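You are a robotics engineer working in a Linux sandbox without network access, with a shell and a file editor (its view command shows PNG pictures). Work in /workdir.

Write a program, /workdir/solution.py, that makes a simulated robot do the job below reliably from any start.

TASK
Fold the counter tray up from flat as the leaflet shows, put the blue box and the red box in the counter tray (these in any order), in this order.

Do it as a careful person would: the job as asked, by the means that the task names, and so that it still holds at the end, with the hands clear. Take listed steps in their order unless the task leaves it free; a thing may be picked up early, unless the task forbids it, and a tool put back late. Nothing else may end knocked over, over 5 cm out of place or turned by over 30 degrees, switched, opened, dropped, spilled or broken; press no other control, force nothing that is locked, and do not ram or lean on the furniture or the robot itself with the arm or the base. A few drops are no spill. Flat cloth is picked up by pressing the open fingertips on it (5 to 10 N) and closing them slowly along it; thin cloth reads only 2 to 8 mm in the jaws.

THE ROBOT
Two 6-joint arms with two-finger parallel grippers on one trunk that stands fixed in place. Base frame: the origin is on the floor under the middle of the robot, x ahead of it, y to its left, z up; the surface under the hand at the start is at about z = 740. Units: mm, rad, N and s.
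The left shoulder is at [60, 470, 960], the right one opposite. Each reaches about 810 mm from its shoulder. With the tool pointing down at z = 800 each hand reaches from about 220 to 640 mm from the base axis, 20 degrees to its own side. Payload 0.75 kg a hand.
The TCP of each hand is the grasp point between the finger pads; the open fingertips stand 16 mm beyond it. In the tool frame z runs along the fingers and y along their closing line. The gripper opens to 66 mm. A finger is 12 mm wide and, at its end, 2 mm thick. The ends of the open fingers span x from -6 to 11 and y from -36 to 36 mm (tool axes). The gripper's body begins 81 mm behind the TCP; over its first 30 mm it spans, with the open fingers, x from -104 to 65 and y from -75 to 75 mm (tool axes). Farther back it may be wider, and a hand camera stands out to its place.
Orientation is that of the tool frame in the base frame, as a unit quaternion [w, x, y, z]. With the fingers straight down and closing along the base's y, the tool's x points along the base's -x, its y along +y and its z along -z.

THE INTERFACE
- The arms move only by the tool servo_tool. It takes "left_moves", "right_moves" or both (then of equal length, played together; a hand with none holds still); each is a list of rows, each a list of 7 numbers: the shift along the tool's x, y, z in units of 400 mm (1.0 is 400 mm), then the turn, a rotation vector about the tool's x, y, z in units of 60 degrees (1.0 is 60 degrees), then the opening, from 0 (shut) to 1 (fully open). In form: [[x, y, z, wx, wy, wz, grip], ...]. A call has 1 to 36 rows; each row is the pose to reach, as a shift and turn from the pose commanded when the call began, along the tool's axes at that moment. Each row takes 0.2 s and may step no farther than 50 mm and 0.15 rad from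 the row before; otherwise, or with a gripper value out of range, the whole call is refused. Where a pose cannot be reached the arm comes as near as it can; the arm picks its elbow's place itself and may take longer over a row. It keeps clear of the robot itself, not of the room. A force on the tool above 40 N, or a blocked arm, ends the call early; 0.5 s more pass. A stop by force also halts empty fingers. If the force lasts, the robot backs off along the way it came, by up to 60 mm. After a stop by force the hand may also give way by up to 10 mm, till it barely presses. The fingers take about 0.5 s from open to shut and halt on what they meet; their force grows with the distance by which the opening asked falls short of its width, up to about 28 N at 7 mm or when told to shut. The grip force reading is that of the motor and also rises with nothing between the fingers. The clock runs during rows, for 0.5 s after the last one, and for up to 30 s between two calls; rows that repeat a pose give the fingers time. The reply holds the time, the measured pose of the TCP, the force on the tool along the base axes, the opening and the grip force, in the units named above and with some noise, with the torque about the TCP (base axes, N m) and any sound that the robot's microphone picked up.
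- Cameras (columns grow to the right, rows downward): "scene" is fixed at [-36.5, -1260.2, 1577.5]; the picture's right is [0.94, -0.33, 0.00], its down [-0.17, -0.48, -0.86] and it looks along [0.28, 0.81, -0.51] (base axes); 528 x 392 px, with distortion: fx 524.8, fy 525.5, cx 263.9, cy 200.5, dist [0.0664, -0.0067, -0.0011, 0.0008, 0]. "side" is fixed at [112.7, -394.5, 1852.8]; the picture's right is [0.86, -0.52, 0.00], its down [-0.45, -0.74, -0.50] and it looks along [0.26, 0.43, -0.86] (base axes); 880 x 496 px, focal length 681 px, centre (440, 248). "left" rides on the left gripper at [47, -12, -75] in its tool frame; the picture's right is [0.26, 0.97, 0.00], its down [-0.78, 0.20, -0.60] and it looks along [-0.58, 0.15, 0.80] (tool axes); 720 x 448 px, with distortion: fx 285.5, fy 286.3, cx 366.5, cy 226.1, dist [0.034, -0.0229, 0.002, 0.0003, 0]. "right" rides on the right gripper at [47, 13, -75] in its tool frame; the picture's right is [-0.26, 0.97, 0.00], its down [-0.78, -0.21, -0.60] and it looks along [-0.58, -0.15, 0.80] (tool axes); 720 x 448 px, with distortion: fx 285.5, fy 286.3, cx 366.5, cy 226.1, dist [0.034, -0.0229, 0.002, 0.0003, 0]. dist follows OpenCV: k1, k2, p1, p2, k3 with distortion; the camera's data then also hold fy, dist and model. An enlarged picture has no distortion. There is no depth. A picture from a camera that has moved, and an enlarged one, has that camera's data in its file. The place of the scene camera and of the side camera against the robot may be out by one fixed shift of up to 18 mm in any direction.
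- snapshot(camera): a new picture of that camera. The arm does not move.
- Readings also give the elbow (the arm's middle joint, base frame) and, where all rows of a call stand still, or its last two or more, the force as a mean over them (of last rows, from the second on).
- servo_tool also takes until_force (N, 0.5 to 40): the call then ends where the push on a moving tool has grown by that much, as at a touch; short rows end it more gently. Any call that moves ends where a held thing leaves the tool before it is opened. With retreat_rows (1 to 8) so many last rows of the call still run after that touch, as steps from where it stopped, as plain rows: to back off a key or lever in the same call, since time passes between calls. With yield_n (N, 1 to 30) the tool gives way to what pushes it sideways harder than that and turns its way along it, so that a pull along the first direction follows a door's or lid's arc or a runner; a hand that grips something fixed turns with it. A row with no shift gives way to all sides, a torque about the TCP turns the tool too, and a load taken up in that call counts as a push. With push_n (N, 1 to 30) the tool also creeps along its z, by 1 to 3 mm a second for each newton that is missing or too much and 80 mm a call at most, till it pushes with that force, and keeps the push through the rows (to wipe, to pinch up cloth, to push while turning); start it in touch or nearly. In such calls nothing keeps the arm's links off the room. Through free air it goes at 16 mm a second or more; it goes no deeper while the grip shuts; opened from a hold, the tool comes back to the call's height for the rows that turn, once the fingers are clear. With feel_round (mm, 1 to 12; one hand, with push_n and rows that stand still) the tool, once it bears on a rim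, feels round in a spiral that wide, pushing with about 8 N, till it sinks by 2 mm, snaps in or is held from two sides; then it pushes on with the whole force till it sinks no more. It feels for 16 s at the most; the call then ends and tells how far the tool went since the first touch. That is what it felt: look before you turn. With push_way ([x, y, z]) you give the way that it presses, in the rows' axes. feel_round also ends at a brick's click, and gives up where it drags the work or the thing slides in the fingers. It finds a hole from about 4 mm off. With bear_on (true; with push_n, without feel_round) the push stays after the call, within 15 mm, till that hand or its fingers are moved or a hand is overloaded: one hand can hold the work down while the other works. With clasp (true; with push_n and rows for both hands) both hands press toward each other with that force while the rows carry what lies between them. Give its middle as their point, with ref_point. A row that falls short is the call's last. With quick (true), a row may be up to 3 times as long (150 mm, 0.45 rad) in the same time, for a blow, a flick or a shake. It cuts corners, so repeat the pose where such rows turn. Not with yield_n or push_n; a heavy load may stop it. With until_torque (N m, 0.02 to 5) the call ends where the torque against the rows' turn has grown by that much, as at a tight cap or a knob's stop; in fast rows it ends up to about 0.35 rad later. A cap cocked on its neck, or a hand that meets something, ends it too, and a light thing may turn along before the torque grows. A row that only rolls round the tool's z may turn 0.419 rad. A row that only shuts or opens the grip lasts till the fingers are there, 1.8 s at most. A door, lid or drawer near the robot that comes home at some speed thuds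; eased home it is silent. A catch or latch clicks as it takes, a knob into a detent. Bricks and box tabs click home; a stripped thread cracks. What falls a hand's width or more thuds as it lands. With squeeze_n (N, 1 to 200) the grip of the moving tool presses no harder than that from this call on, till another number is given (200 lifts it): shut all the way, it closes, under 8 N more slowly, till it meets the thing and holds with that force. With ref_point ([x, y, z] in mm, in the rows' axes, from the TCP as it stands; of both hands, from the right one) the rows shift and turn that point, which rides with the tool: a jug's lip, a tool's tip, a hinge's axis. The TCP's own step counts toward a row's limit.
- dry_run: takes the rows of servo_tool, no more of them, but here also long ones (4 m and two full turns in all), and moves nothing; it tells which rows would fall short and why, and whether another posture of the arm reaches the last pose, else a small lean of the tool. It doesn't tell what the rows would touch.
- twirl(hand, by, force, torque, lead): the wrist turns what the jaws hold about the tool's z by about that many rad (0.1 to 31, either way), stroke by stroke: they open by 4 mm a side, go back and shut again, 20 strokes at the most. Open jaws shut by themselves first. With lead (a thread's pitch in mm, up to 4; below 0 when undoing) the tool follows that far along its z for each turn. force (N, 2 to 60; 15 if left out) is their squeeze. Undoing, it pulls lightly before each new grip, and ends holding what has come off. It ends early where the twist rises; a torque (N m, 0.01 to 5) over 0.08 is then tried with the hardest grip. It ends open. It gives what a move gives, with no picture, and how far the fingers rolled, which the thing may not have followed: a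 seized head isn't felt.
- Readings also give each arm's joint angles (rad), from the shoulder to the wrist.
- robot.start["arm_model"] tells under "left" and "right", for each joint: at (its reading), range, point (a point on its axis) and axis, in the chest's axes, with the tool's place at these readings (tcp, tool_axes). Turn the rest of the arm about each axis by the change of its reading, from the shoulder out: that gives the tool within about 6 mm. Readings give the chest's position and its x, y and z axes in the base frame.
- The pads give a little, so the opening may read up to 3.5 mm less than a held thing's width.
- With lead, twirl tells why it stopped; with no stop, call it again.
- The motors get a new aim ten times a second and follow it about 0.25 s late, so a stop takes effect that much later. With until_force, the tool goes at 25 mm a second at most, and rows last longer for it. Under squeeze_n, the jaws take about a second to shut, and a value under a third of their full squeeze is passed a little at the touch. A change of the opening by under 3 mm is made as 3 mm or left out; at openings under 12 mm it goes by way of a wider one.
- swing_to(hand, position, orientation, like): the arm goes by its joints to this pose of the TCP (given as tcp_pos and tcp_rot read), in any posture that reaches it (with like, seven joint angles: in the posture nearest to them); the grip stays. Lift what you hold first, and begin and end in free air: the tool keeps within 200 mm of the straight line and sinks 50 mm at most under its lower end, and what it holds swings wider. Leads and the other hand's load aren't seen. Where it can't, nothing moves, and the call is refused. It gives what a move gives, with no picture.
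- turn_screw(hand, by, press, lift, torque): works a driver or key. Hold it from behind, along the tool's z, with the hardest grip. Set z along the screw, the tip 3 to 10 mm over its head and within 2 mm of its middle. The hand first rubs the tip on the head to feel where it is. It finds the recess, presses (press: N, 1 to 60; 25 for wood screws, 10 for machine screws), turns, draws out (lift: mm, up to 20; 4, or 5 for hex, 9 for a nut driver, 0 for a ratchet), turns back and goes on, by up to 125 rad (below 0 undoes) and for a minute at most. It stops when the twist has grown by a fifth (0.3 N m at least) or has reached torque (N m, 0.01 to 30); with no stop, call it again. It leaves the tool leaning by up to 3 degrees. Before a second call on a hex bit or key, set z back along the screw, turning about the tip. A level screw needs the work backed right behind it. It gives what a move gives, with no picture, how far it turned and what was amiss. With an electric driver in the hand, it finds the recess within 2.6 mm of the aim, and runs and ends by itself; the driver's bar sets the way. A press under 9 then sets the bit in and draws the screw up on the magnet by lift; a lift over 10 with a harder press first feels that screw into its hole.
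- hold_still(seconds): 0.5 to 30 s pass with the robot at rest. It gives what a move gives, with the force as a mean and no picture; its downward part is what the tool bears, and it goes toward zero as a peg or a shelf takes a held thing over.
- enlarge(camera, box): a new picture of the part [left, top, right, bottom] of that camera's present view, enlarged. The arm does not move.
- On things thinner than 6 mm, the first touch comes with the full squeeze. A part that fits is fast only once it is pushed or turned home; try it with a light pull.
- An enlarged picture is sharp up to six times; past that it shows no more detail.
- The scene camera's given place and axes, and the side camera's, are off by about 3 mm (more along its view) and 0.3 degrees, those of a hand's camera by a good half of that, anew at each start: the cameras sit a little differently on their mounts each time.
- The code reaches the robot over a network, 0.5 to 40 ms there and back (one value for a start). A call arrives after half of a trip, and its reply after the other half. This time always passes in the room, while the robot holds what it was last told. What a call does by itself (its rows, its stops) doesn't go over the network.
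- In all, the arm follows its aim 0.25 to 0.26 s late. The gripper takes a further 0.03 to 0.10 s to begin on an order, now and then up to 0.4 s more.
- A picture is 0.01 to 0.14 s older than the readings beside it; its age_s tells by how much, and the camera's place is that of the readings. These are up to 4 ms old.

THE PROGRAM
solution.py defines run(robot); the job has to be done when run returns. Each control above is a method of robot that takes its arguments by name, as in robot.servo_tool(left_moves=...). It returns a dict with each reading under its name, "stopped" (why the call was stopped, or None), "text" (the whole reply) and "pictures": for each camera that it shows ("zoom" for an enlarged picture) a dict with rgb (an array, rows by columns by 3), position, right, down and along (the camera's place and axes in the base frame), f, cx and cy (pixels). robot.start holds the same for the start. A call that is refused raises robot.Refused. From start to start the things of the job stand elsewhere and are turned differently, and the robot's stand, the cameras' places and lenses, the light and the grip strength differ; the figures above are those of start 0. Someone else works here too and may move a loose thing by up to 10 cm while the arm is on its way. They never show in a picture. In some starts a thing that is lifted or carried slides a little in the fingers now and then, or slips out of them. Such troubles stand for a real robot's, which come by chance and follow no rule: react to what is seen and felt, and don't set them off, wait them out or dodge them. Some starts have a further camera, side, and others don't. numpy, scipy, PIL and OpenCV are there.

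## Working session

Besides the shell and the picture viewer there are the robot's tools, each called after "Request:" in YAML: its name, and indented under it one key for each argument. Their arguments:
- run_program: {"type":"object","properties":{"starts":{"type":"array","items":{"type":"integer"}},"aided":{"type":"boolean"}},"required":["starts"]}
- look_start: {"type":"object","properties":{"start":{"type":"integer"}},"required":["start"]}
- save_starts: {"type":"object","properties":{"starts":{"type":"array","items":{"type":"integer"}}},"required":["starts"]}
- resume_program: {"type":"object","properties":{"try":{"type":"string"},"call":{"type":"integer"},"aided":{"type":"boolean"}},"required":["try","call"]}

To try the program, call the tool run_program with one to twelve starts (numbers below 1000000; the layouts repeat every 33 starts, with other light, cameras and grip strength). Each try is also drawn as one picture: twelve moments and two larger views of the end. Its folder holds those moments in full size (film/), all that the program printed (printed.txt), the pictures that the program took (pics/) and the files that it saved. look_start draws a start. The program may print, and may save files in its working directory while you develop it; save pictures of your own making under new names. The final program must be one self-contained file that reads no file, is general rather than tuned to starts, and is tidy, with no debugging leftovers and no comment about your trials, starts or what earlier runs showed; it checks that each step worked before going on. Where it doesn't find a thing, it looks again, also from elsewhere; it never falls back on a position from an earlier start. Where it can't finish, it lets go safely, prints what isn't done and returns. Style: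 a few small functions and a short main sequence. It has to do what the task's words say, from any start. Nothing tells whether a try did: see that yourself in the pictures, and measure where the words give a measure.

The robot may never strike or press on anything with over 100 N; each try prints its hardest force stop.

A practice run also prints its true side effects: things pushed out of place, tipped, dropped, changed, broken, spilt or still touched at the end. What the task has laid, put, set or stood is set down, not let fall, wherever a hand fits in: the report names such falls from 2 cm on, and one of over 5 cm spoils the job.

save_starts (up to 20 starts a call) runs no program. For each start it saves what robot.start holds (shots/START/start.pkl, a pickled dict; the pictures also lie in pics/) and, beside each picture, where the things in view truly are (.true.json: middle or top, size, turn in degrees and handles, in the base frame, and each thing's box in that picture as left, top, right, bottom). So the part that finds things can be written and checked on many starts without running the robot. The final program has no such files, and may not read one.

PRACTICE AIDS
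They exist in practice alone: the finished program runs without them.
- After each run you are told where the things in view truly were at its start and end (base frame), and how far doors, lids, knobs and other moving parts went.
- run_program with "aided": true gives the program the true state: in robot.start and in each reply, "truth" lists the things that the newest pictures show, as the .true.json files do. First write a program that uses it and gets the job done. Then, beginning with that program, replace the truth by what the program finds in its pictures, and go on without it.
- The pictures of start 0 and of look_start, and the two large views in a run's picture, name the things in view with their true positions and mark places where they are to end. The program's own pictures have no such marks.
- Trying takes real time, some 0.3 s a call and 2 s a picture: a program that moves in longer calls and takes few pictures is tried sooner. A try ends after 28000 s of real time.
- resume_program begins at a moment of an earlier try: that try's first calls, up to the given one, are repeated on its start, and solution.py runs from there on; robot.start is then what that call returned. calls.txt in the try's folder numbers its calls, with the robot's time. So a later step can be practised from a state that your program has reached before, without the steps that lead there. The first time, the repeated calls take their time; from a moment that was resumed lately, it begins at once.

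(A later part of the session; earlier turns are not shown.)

```bash
cd /workdir && ls . src runs | head -150
```

```text
.:
__pycache__
an1.py
an10.py
an11.py
an12.py
an13.py
an14.py
an15.py
an16.py
an2.py
an3.py
an4.py
an5.py
an6.py
an7.py
an8.py
an9.py
b_see_old.py
c_fold_old.py
cal.pkl
e1.py
e10.py
e11.py
e12.py
e13.py
e14.py
e15.py
e16.py
e17.py
e2.py
e3.py
e4.py
e5.py
e6.py
e7.py
e8.py
e9.py
fake.py
kin.py
last.sh
lg.py
lib0.py
lib1.py
log.pkl
mk.sh
mont.py
off.py
pics
pnp.py
rs.sh
runs
shots
solution.py
src
start0
summ.py
v
vis0.py

runs:
003_start5
004_start31
005_start5
006_start13
006_start26
006_start6
007_start13
007_start6
008_start13
009_start13
010_start13
011_start13
012_start13
013_start13
014_start13
015_start13
016_start13
017_start31
018_start31
019_start31
020_start31
021_start31
022_start31
023_start31
024_start31
025_start31
026_start31
027_start31
028_start31
029_start31
030_start31
031_start31
032_start31
033_start31
034_start31
035_start31
036_start31
037_start31
038_start31
039_start31
040_start31

src:
a_arm.py
b_see.py
c_fold.py
dbg.py
```

```bash
cd /workdir && cat src/a_arm.py
```

```text
"""Folds a roll-end counter tray up from its flat blank and puts two boxes in it.

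Units are mm, N and degrees; joints are in rad. The tray frame has its origin on the table under
the middle of the tray's floor, X across the tray (away from the robot), Y along it (to the left).
"""
import re
from collections import namedtuple
from itertools import product

import cv2
import numpy as np
from scipy.ndimage import map_coordinates
from scipy.optimize import least_squares
from scipy.spatial.transform import Rotation

X, Y, Z = np.eye(3)
SIDE = {"left": 1, "right": -1}
OTHER = {"left": "right", "right": "left"}
TABLE = 740.0
OPEN = 66.0


class Failed(Exception):
    """A step could not be finished."""


# ---------------------------------------------------------------- geometry

def vec(*parts):
    return np.array(parts, float)


def unit(v):
    return v / np.linalg.norm(v, axis=-1, keepdims=True)


def from_rotvec(v):
    return cv2.Rodrigues(np.asarray(v, float))[0]


def to_rotvec(R):
    return Rotation.from_matrix(R).as_rotvec()


def turn(axis, degrees):
    return from_rotvec(axis * np.radians(degrees))


class Frame(namedtuple("Frame", "p R")):
    """A rigid placement."""

    def __matmul__(self, other):
        return Frame(self.point(other.p), self.R @ other.R)

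    def point(self, points):
        return self.p + np.asarray(points, float) @ self.R.T

    def inverse(self):
        return Frame(-self.p @ self.R, self.R.T)

    def nudged(self, shift, rotvec):
        return self @ Frame(shift, from_rotvec(rotvec))

    def toward(self, other, part):
        way = self.inverse() @ other
        return self.nudged(way.p * part, to_rotvec(way.R) * part)

    def steps_to(self, other, mm, rad):
        way = self.inverse() @ other
        return int(np.ceil(max(1, np.linalg.norm(way.p) / mm, np.linalg.norm(to_rotvec(way.R)) / rad)))


def on_table(x, y, yaw):
    return Frame(vec(x, y, TABLE), turn(Z, yaw))


def place_of(thing):
    return on_table(thing["x"], thing["y"], thing["yaw"])


BASE = on_table(0, 0, 0)
STILL = Frame(np.zeros(3), np.eye(3))


# ---------------------------------------------------------------- arms

class Pose(namedtuple("Pose", "p R width push", defaults=(OPEN, np.zeros(3)))):
    """The middle between the fingertips, the tool's axes, the opening and the force to push with."""

    def plus(self, shift):
        return self._replace(p=self.p + shift)

    def pushing(self, force):
        return self._replace(push=force)

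    def opened(self, width):
        return self._replace(width=width)

    def swung(self, R, about):
        return self._replace(p=about + R @ (self.p - about), R=R @ self.R)


def facing(heading, dip, roll=0):
    """The axes of a tool that points to this heading, so far below the level."""
    return turn(Z, heading) @ turn(Y, 90 + dip) @ turn(Z, roll)


def fingertip(at, R, side, width=OPEN):
    """The pose that puts at a point the lowest corner of the fingertip on that side of the hand."""
    return Pose(at - R[:, 1] * np.sign(R[:, 1] @ side) * width / 2 + R[:, 0] * np.clip(50 * R[2, 0], -5, 5), R, width)


def pressing(pose):
    """Poses that press down firmly and then ease off; the joints' friction keeps up the force."""
    return [pose.pushing(-force * Z) for force in (0, 6, 13, 13, 13, 9)]


TIPS = Frame(vec(1, 0, 16), np.eye(3))
UPPER_ARM, FOREARM, HAND = 305.85, 300.0, 199.7
JOINT_ZERO = vec(0, 0.19595, -0.19595, 0, -0.0008, 0)
STIFFNESS = vec(160, 220, 380, 50, 110, 22) * 1000
LAG = np.array([[0, 0, 3, 0], [11, -24, 6, 14], [2, -5, 6, 4], [0, -3, 3, 2], [0, -3, 5, 0], [0, 0, 3, 0]]) / 1000
LAG_DOUBT = np.array([[1, 0, 1, 0], [4, 4, 4, 4], [3, 3, 3, 3], [3, 5, 2, 3], [3, 5, 2, 3], [2, 0, 1, 0]]) / 1000


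class Arm:
    """One arm's kinematics, its calibration, and the lag of its soft joints behind their command."""

    def __init__(self, hand, reading):
        self.hand = hand
        self.shoulder = vec(60, 470 * SIDE[hand], 960)
        self.signs = np.where([1, 0, 0, 1, 0, 1], -SIDE[hand], 1)
        self.errors = np.zeros((3, 6))
        self.lag, self.doubt = LAG.copy(), np.diag(np.r_[LAG_DOUBT.ravel(), np.zeros(6)] ** 2)
        self.read(reading)
        self.reset_command(10)
        self.drop_plan()

    def reset_command(self, doubt):
        """Takes the arm's present pose for its command, give or take so many mm."""
        self.command = self.tcp(self.q)
        self.doubt[24:, 24:] += np.diag(np.repeat([doubt, doubt / 300], 3) ** 2)

    def drop_plan(self):
        self.goal, self.opening = self.q, min(OPEN, self.width)
        self.way, self.trim, self.push = np.zeros(6), np.zeros(6), np.zeros(3)

    def read(self, reading):
        self.q = np.delete(reading[self.hand + "_joint angles"], 2) + JOINT_ZERO
        self.force = np.array(reading[self.hand + "_ft_force"])
        self.width = reading[self.hand + "_gripper_width"]

    def chain(self, q):
        """The joints' places and axes, and the TCP."""
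        p, R, places, axes = self.shoulder, np.eye(3), [], []
        for angle, axis, link in zip(q, self.signs[:, None] * [Z, Y, Y, Z, Y, Z], (0, UPPER_ARM, FOREARM, 0, 0, HAND)):
            places.append(p)
            axes.append(R @ axis)
            R = R @ from_rotvec(axis * angle)
            p = p + R[:, 2] * link
        return np.array(places), np.array(axes), Frame(p, R)

    def tcp(self, q):
        return self.chain(q)[2]

    def displaced(self, shift, tilt):
        """A shift, and a turn about the shoulder."""
        R = from_rotvec(tilt)
        return Frame(self.shoulder + shift - R @ self.shoulder, R)

    def true_tcp(self, q, errors):
        """The TCP, given the errors of the joints' zeros, the arm's base and the camera's mount."""
        return self.displaced(*errors[1].reshape(2, 3)) @ self.tcp(q + errors[0])

    def tips(self, q):
        return self.true_tcp(q, self.errors) @ TIPS

    def joints(self, tips, near):
        """The joint readings that put the fingertips at a place, or None if it is out of reach."""
        p, R = self.displaced(*self.errors[1].reshape(2, 3)).inverse() @ tips @ TIPS.inverse()
        wrist = p - R[:, 2] * HAND - self.shoulder
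        bend = (wrist @ wrist - UPPER_ARM ** 2 - FOREARM ** 2) / (2 * UPPER_ARM * FOREARM)
        if abs(bend) > 0.98:
            return None
        waist, elbow = np.arctan2(wrist[1], wrist[0]), np.arccos(bend)
        lift = np.arctan2(np.hypot(*wrist[:2]), wrist[2]) - np.arctan2(np.sin(elbow), UPPER_ARM / FOREARM + bend)
        M = (from_rotvec(Z * waist) @ from_rotvec(Y * (lift + elbow))).T @ R
        both = [self.signs * vec(waist, lift, elbow, np.arctan2(s * M[1, 2], s * M[0, 2]), s * np.arccos(min(M[2, 2], 1)),
                                 np.arctan2(s * M[2, 1], -s * M[2, 0])) - self.errors[0] for s in (1, -1)]
        return min(both, key=lambda q: np.abs(q - near).sum())

    def reach(self, tips):
        q = self.joints(tips, self.goal)
        if q is None:
            raise Failed(f"the {self.hand} hand can't reach {tips.p.round()}")
        return q

    def can_reach(self, tips):
        q = self.joints(tips, vec(0, 0.7, 1.3, 0, 1.1, 0))
        return q is not None and 0.45 < q[2] < 2.55 and abs(q[5]) < 2.7

    def lagging(self):
        return np.linalg.norm(self.tips(self.q).p - self.tips(self.goal).p)

    def torques(self, q, force):
        places, axes, tcp = self.chain(q)
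        return np.cross(axes, tcp.point(TIPS.p) - places) @ force

    def lag_terms(self, q):
        """Per joint, what its lag depends on: the weight that it bears and the way that it last moved."""
        places, axes, tcp = self.chain(q)
        load = np.cross(axes, tcp.point([0, 0, -110]) - places) @ -Z / 500
        return np.column_stack([np.ones(6), load, self.way, self.way * np.abs(load)])

    def command_for(self, q):
        """The TCP command that brings the joints to q and leaves them pushing with self.push."""
        self.way = np.clip(self.way + (q - self.goal) / 0.002, -1, 1)
        self.goal = q
        lag = (self.lag * self.lag_terms(q)).sum(1)
        return self.tcp(q + lag + self.trim + self.torques(q, self.push) / STIFFNESS)

    def learn(self):
        """A Kalman update of the lag and of the command, from where a move through free air has ended."""
        places, axes, tcp = self.chain(self.q)
        moves = np.r_[np.cross(axes, tcp.p - places).T, axes.T * 150]
        by_lag = (moves[:, :, None] * self.lag_terms(self.q)).reshape(6, 24)
        by_command = np.diag(np.repeat([1.0, 150], 3))
        by_command[:3, 3:] = np.cross(np.eye(3), tcp.p - self.shoulder).T
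        H = np.c_[by_lag, -by_command]
        miss = np.r_[self.command.p - tcp.p, 150 * to_rotvec(self.command.R @ tcp.R.T)] - by_lag @ self.lag.ravel()
        stuck = moves * (np.abs(self.way) < 1) * LAG[:, 2:].sum(1)
        weight = np.linalg.inv(H @ self.doubt @ H.T + stuck @ stuck.T + 0.6 * np.eye(6))
        if miss @ weight @ miss > 60:
            return
        gain = self.doubt @ H.T @ weight
        self.doubt -= gain @ H @ self.doubt
        lag, shift, tilt = np.split(gain @ miss, [24, 27])
        self.lag += lag.reshape(6, 4)
        self.command = self.displaced(shift, tilt) @ self.command


class Rig:
    """Both arms, moved by poses in the tray frame unless another is given, and what is known of the tray and the boxes."""

    def __init__(self, robot):
        self.robot = robot
        self.arms = {hand: Arm(hand, robot.start) for hand in SIDE}
        self.tray = dict.fromkeys(["x", "y", "yaw", *CREASES], 0.0)
        self.boxes = {}

    @property
    def frame(self):
        return place_of(self.tray)

    def tips(self, hand):
        arm = self.arms[hand]
        return self.frame.inverse() @ arm.tips(arm.q)

    def plan(self, hand, poses, step, frame):
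        arm, rows = self.arms[hand], []
        for pose in poses:
            start, opening, push = arm.tips(arm.goal), arm.opening, arm.push
            end = frame @ pose
            count = max(start.steps_to(end, step, min(0.12, step / 200)),
                        int(np.abs(arm.reach(end) - arm.goal).max() * 200 / step))
            for part in np.linspace(0, 1, count + 1)[1:]:
                q = arm.reach(start.toward(end, part))
                arm.opening = opening + (pose.width - opening) * part
                arm.push = push + (frame.R @ pose.push - push) * part
                rows.append((arm.command_for(q), arm.opening))
        return rows

    def move(self, paths, step=25, wait=0, frame=None, **options):
        """Takes each hand through its poses, by about step mm a row."""
        rows = {hand: self.plan(hand, poses, step, frame or self.frame) for hand, poses in paths.items()}
        count = max(map(len, rows.values())) + wait
        return self.send([{hand: r[min(i, len(r) - 1)] for hand, r in rows.items()} for i in range(count)], **options)

    def travel(self, paths, step=35, frame=None):
        """A move that ends in free air."""
        for hand in paths:
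            self.arms[hand].trim = np.zeros(6)
        self.move(paths, step, 1, frame)
        for hand in paths:
            self.arms[hand].learn()

    def send(self, rows, **options):
        """Plays rows of {hand: (command, opening)}, on past stops for card that left the fingers. Returns what was told."""
        told = ""
        while rows:
            rows = self.subdivided(rows)
            count = min(36, len(rows))
            reply = self.servo(rows[:count], options)
            told += reply["text"]
            if reply["stopped"]:
                aims = {hand: (arm.command, arm.opening) for hand, arm in self.arms.items()}
                for arm in self.arms.values():
                    arm.reset_command(2)
                row = re.search(r"row (\d+).*left the tool", reply["stopped"])
                if not row or told.count("left the tool") > 5:
                    for arm in self.arms.values():
                        arm.drop_plan()
                    raise Failed(reply["stopped"])
                count = int(row[1]) - 1
                rows = [{**aims, **rest} for rest in rows]
            rows = rows[count:]
        return told

    def subdivided(self, rows):
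        last, fine = {hand: arm.command for hand, arm in self.arms.items()}, []
        for row in rows:
            count = max(last[hand].steps_to(end, 48, 0.145) for hand, (end, _) in row.items())
            fine += [{hand: (last[hand].toward(end, (i + 1) / count), width) for hand, (end, width) in row.items()}
                     for i in range(count)]
            last = {hand: end for hand, (end, _) in row.items()}
        return fine

    def servo(self, rows, options):
        moves = {}
        for hand in rows[0]:
            arm = self.arms[hand]
            ways = [(arm.command.inverse() @ row[hand][0], row[hand][1]) for row in rows]
            moves[hand + "_moves"] = [np.r_[way.p / 400, np.degrees(to_rotvec(way.R)) / 60, np.clip(width / OPEN, 0, 1)].tolist()
                                      for way, width in ways]
            arm.command = rows[-1][hand][0]
        reply = self.robot.servo_tool(**moves, **options)
        for arm in self.arms.values():
            arm.read(reply)
        return reply

    def settle(self, hand, within=1.0, tries=3):
        """Takes out what is left of the lag."""
        arm = self.arms[hand]
        for _ in range(tries):
            if arm.lagging() < within:
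                return
            miss = arm.goal - arm.q
            miss[np.abs(miss) < 0.0012] = 0
            arm.trim = np.clip(arm.trim + miss * (miss * arm.way > 0.9 * np.abs(miss)), -0.015, 0.015)
            arm.way = np.where(miss, np.sign(miss), arm.way)
            self.send([{hand: (arm.command_for(arm.goal), arm.opening)}])

    def look(self, camera):
        picture = self.robot.snapshot(camera=camera)["pictures"][camera]
        return View(picture, self.arms.get(camera))
```

```bash
cd /workdir && cat src/b_see.py
```

```text
# ---------------------------------------------------------------- seeing

def tints(rgb):
    """How much redder, bluer and brighter than the green table each pixel is, whatever the light."""
    red, green, blue = np.log(np.moveaxis(rgb, -1, 0) + 8)
    red, blue = red - green, blue - green
    table = (red + blue < -0.15) & (red < 0.03) & (green > 4)
    if table.sum() < 200:
        return red + 0.12, blue + 0.14, rgb.max(-1) / 120
    return red - np.median(red[table]), blue - np.median(blue[table]), rgb.max(-1) / np.median(rgb[table][:, 1])


class View:
    """A picture without its distortion, where it was taken from, and what each pixel says for or against each thing."""

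    def __init__(self, picture, arm=None):
        axes = np.column_stack([picture["right"], picture["down"], picture["along"]])
        self.arm, self.pose = arm, Frame(vec(*picture["position"]), Rotation.from_matrix(axes).as_matrix())
        if arm:
            self.q = arm.q
            self.mount = arm.tcp(arm.q).inverse() @ self.pose
            self.pose = self.pose_with(arm.errors)
        self.lens = np.array([[picture["f"], 0, picture["cx"] - 0.5],
                              [0, picture.get("fy", picture["f"]), picture["cy"] - 0.5], [0, 0, 1]])
        rgb = cv2.undistort(np.asarray(picture["rgb"], np.float32), self.lens, vec(*picture.get("dist", [0] * 5)))
        rgb = cv2.GaussianBlur(rgb, (0, 0), 0.7)
        self.rgb = rgb  # DBG
        self.redness, blueness, brightness = tints(rgb)
        self.table = (np.hypot(self.redness, blueness) < 0.08) & (brightness > 0.35)
        self.card = np.hypot(self.redness - 0.32, (blueness + 0.18) / 1.5) < 0.1
        between = (blueness < 0.05 - 0.3 * self.redness) & (brightness > 0.35) | self.card
        pale = (brightness > 0.8) & (np.hypot(self.redness - 0.13, blueness - 0.12) < 0.1)
        ground = np.float32(self.table | self.card)
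        self.evidence = {"tray": np.where(between, np.clip((self.redness - 0.16) * 10, -1, 1), np.float32(pale) / -2),
                         "red": (self.redness + blueness > 0.6) - ground,
                         "blue": (blueness - self.redness > 0.4) - ground}

    def pose_with(self, errors):
        return (self.arm.true_tcp(self.q, errors) @ self.mount).nudged(*errors[2].reshape(2, 3))

    def pixels(self, points, pose=None):
        rays = (pose or self.pose).inverse().point(points) @ self.lens.T
        return np.where(rays[..., 2:] > 10, rays[..., :2] / np.maximum(rays[..., 2:], 10), np.nan)

    def silhouette(self, solids):
        """The mask of some convex solids, each given by its corners."""
        mask = np.zeros(self.table.shape, np.uint8)
        for pixels in np.split(self.pixels(np.concatenate(solids)), np.cumsum([len(solid) for solid in solids[:-1]], dtype=int)):
            if not np.isnan(pixels).any():
                cv2.fillConvexPoly(mask, cv2.convexHull(np.int32(pixels * 16)), 1, shift=4)
        return mask


def sample(image, pixels):
    return map_coordinates(image, np.nan_to_num([pixels[..., 1], pixels[..., 0]], nan=-1), order=int(image.dtype != bool))


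# A quarter of the blank's outer edge, clockwise.
OUTLINE = [((0, 210.3), (21, 210.3)), ((23, 213.5), (44, 213.5)), ((46, 210.3), (57.7, 210.3)), ((57.7, 210.3), (61.3, 150)),
           ((70, 146.5), (103.5, 146.5)), ((103.5, 146.5), (117, 122)), ((117, 122), (119.5, 87.5)), ((121.3, 87.5), (121.3, 0))]


def outline_points():
    """Points along the blank's edge, and the outward direction at each."""
    points, normals = [], []
    for a, b in np.pad(np.array(OUTLINE), ((0, 0), (0, 0), (0, 1))):
        count = int(np.linalg.norm(b - a) / 5)
        for mirror in ((1, 1, 1), (1, -1, 1), (-1, 1, 1), (-1, -1, 1)):
            points += [(a + (b - a) * (i + 0.5) / count) * mirror for i in range(count)]
            normals += [np.cross(Z, unit(b - a)) * mirror] * count
    return np.array(points), np.array(normals)


def card_edges(view, pixels, outward, span):
    """Where, along each outward direction, card gives way to table; and whether it does."""
    along = np.arange(-span - 4, span + 4.1, 0.5)
    lines = pixels[:, None] + outward[:, None] * along[:, None]
    red = sample(view.redness, lines)
    drop = (red[:, 6:-10] - red[:, 10:-6]) * sample(view.card, lines[:, :-16]) * sample(view.table, lines[:, 16:])
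    best = np.clip(drop.argmax(1), 1, drop.shape[1] - 2)
    before, at, after = (drop[np.arange(len(best)), best + i] for i in (-1, 0, 1))
    shift = along[8:-8][best] + 0.25 * np.clip((after - before) / (2 * at - before - after + 1e-9), -2, 2)
    return pixels + outward * shift[:, None], at > 0.05


def fit_outline(view, blank):
    """The camera's pose in the flat blank's frame and the weights for misses of that pose, or None."""
    points, normals = outline_points()
    guess = blank.inverse() @ view.pose
    points[:, 2] = np.where(((guess.p - points) * normals).sum(1) > 0, 1, 3)
    x = np.zeros(6)
    for span in (40, 30, 20, 10, 6, 4, 4):
        def seen(where, x):
            return view.pixels(where, guess.nudged(x[:3], x[3:] / 200))
        pixels = seen(points, x)
        outward = unit(seen(points + np.cross(Z, normals), x) - pixels) @ [[0, 1], [-1, 0]]
        edges, found = card_edges(view, pixels, outward, span)
        if found.sum() < 40:
            return None
        fit = least_squares(lambda x: np.r_[((seen(points, x) - edges) * outward).sum(1)[found], x * span / 200],
                            x, loss="cauchy", f_scale=span / 6)
        x = fit.x
    if np.median(np.abs(fit.fun)) > 0.5:
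        return None
    covariance = 0.4 * np.linalg.inv(fit.jac.T @ fit.jac) + 0.15 * np.eye(6)
    return guess.nudged(x[:3], x[3:] / 200), np.linalg.cholesky(np.linalg.inv(covariance)).T


def calibrate(rig, views):
    """Fits the arms' errors and the flat blank's place to hand views of it, and corrects the views' poses."""
    spread = np.array([[0.012, 0.005, 0.006, 0.04, 0.04, 0.04], [5, 5, 2, 0.006, 0.006, 0], [1.5, 1.5, 3, 0.004, 0.004, 0.004]])
    sightings = [(view, *found) for view in views if (found := fit_outline(view, rig.frame))]

    def unpack(x):
        tray = {**rig.tray, **{key: rig.tray[key] + 30 * shift for key, shift in zip(("x", "y", "yaw"), x[36:])}}
        return dict(zip(SIDE, x[:36].reshape(2, 3, 6) * spread)), tray

    def misses(x):
        errors, tray = unpack(x)
        out = [x]
        for view, pose, weight in sightings:
            miss = (place_of(tray) @ pose).inverse() @ view.pose_with(errors[view.arm.hand])
            out.append(weight @ np.r_[miss.p, to_rotvec(miss.R) * 200])
        return np.concatenate(out)

    fit = least_squares(misses, np.zeros(39), loss="soft_l1", f_scale=2, max_nfev=15)
    print('cal', ''.join(view.arm.hand[0] for view, *_ in sightings), (fit.fun[39:].reshape(-1, 6) ** 2).mean(1) ** .5)  # DBG
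    if not sightings or fit.fun[39:].std() > 3:
        raise Failed("the hand cameras don't agree on where the blank lies")
    errors, rig.tray = unpack(fit.x)
    for view in views:
        view.arm.errors = errors[view.arm.hand]
        view.pose = view.pose_with(view.arm.errors)
    return [view.arm.hand for view, *_ in sightings]


def panel(frame, corners):
    """A solid piece of the card, 3 mm thick."""
    return frame.point([(x, y, z) for x, y in corners for z in (-1.5, 1.5)])


def tray_solids(tray):
    """The tray's panels, given its place and the angles of its creases."""
    floor = Frame(vec(tray["x"], tray["y"], TABLE + 1.5), turn(Z, tray["yaw"]))
    solids = [panel(floor, product((-64, 64), (-91, 91)))]
    for out in (1, -1):
        wall = floor @ Frame(64 * out * X, turn(Y, -out * tray["wall", out]))
        solids.append(panel(wall, product((0, 57.3 * out), (-87.5, 87.5))))
        for end in (1, -1):
            ear = wall @ Frame(87.5 * end * Y, turn(X, end * tray["ear", out, end]))
            solids.append(panel(ear, EAR * (out, end)))
    for end in (1, -1):
        part, before = floor, 91
        for crease, half, length in (("outer", 65, 58), ("top", 61, 6.5), ("inner", 57.7, 54.8)):
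            part, before = part @ Frame(before * end * Y, turn(X, end * tray[crease, end])), length
            solids.append(panel(part, [(x * side, y) for x, y in ((max(half, 61), 0), (half, length * end)) for side in (1, -1)]))
    return solids


EAR = np.array([(2.5, 0), (55.5, 0), (53, 34.5), (39.5, 59), (4, 59)])
CREASES = [*product(("wall", "outer", "top", "inner"), (1, -1)), *product(["ear"], (1, -1), (1, -1))]
BOX = vec(90, 52, 42)
BOXES = {"blue": 1, "red": -1}
LYING = [{"z": 0, "size": BOX[order]} for order in ([0, 1, 2], [0, 2, 1], [1, 2, 0])]


def box_solids(box):
    corners = np.array(list(product((-0.5, 0.5), (-0.5, 0.5), (0, 1)))) * box["size"]
    return [on_table(box["x"], box["y"], box["yaw"]).point(corners + box["z"] * Z)]


def match(views, thing, guess, spread, rounds=1500):
    """The state of a thing whose silhouette best explains the views, by a random search that narrows from the given spread."""
    def score(state):
        solids = tray_solids(state) if thing == "tray" else box_solids(state)
        masks = [view.silhouette(solids) for view in views]
        return (sum(cv2.mean(view.evidence[thing], mask)[0] * cv2.countNonZero(mask) for view, mask in zip(views, masks))
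                - 10 * sum(((state[key] - guess[key]) / size) ** 2 for key, size in spread.items()))

    dice, state, best = np.random.default_rng(0), guess, score(guess)
    for scale in np.geomspace(1, 0.01, rounds):
        steps = dice.normal(size=len(spread)) * (dice.random(len(spread)) < 2 / len(spread)) * scale
        trial = {**state, **{key: state[key] + step * size for (key, size), step in zip(spread.items(), steps)}}
        if steps.any() and (new := score(trial)) > best:
            state, best = trial, new
    return state


def misfit(views, thing, state):
    """The pixels in and around a thing's silhouette that speak against its state, as a share of those that speak for it."""
    against, favour = 20.0, 1.0
    for view in views:
        mask = view.silhouette(tray_solids(state) if thing == "tray" else box_solids(state))
        inside, around = view.evidence[thing][mask > 0], view.evidence[thing][cv2.dilate(mask, np.ones((25, 25))) > mask]
        against += (inside < -0.7).sum() + (around > 0.7).sum()
        favour += (inside > 0.7).sum()
    return against / favour


GRID = np.moveaxis(np.mgrid[150:760:5, -460:660:5, TABLE:TABLE + 1], 0, -1)[:, :, 0]


def find(views, thing, shapes):
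    """Searches the table for a thing that has one of these shapes."""
    height, size = (3, 90) if thing == "tray" else (25, 30)
    votes = sum(sample(view.evidence[thing] > 0.7, view.pixels(GRID + height * Z)) * 1.0 for view in views)
    x, y, _ = GRID.reshape(-1, 3)[cv2.GaussianBlur(votes, (0, 0), size / 5, borderType=cv2.BORDER_CONSTANT).argmax()]
    found = [match(views, thing, {**shape, "x": x, "y": y, "yaw": yaw}, {"x": size, "y": size, "yaw": 30}, 200)
             for shape in shapes for yaw in (-60, 0, 60)]
    best = min(found, key=lambda state: misfit(views, thing, state))
    print('find', thing, np.round([misfit(views, thing, f) for f in found], 2).tolist())  # DBG
    if misfit(views, thing, best) > 0.6:
        raise Failed(f"the {thing if thing == 'tray' else thing + ' box'} isn't to be seen")
    return {**best, "yaw": (best["yaw"] + 90) % 180 - 90}


def bare(views, points):
    """Whether some view shows the bare table at each point."""
    return np.any([sample(view.table, view.pixels(points)) for view in views], 0)
```

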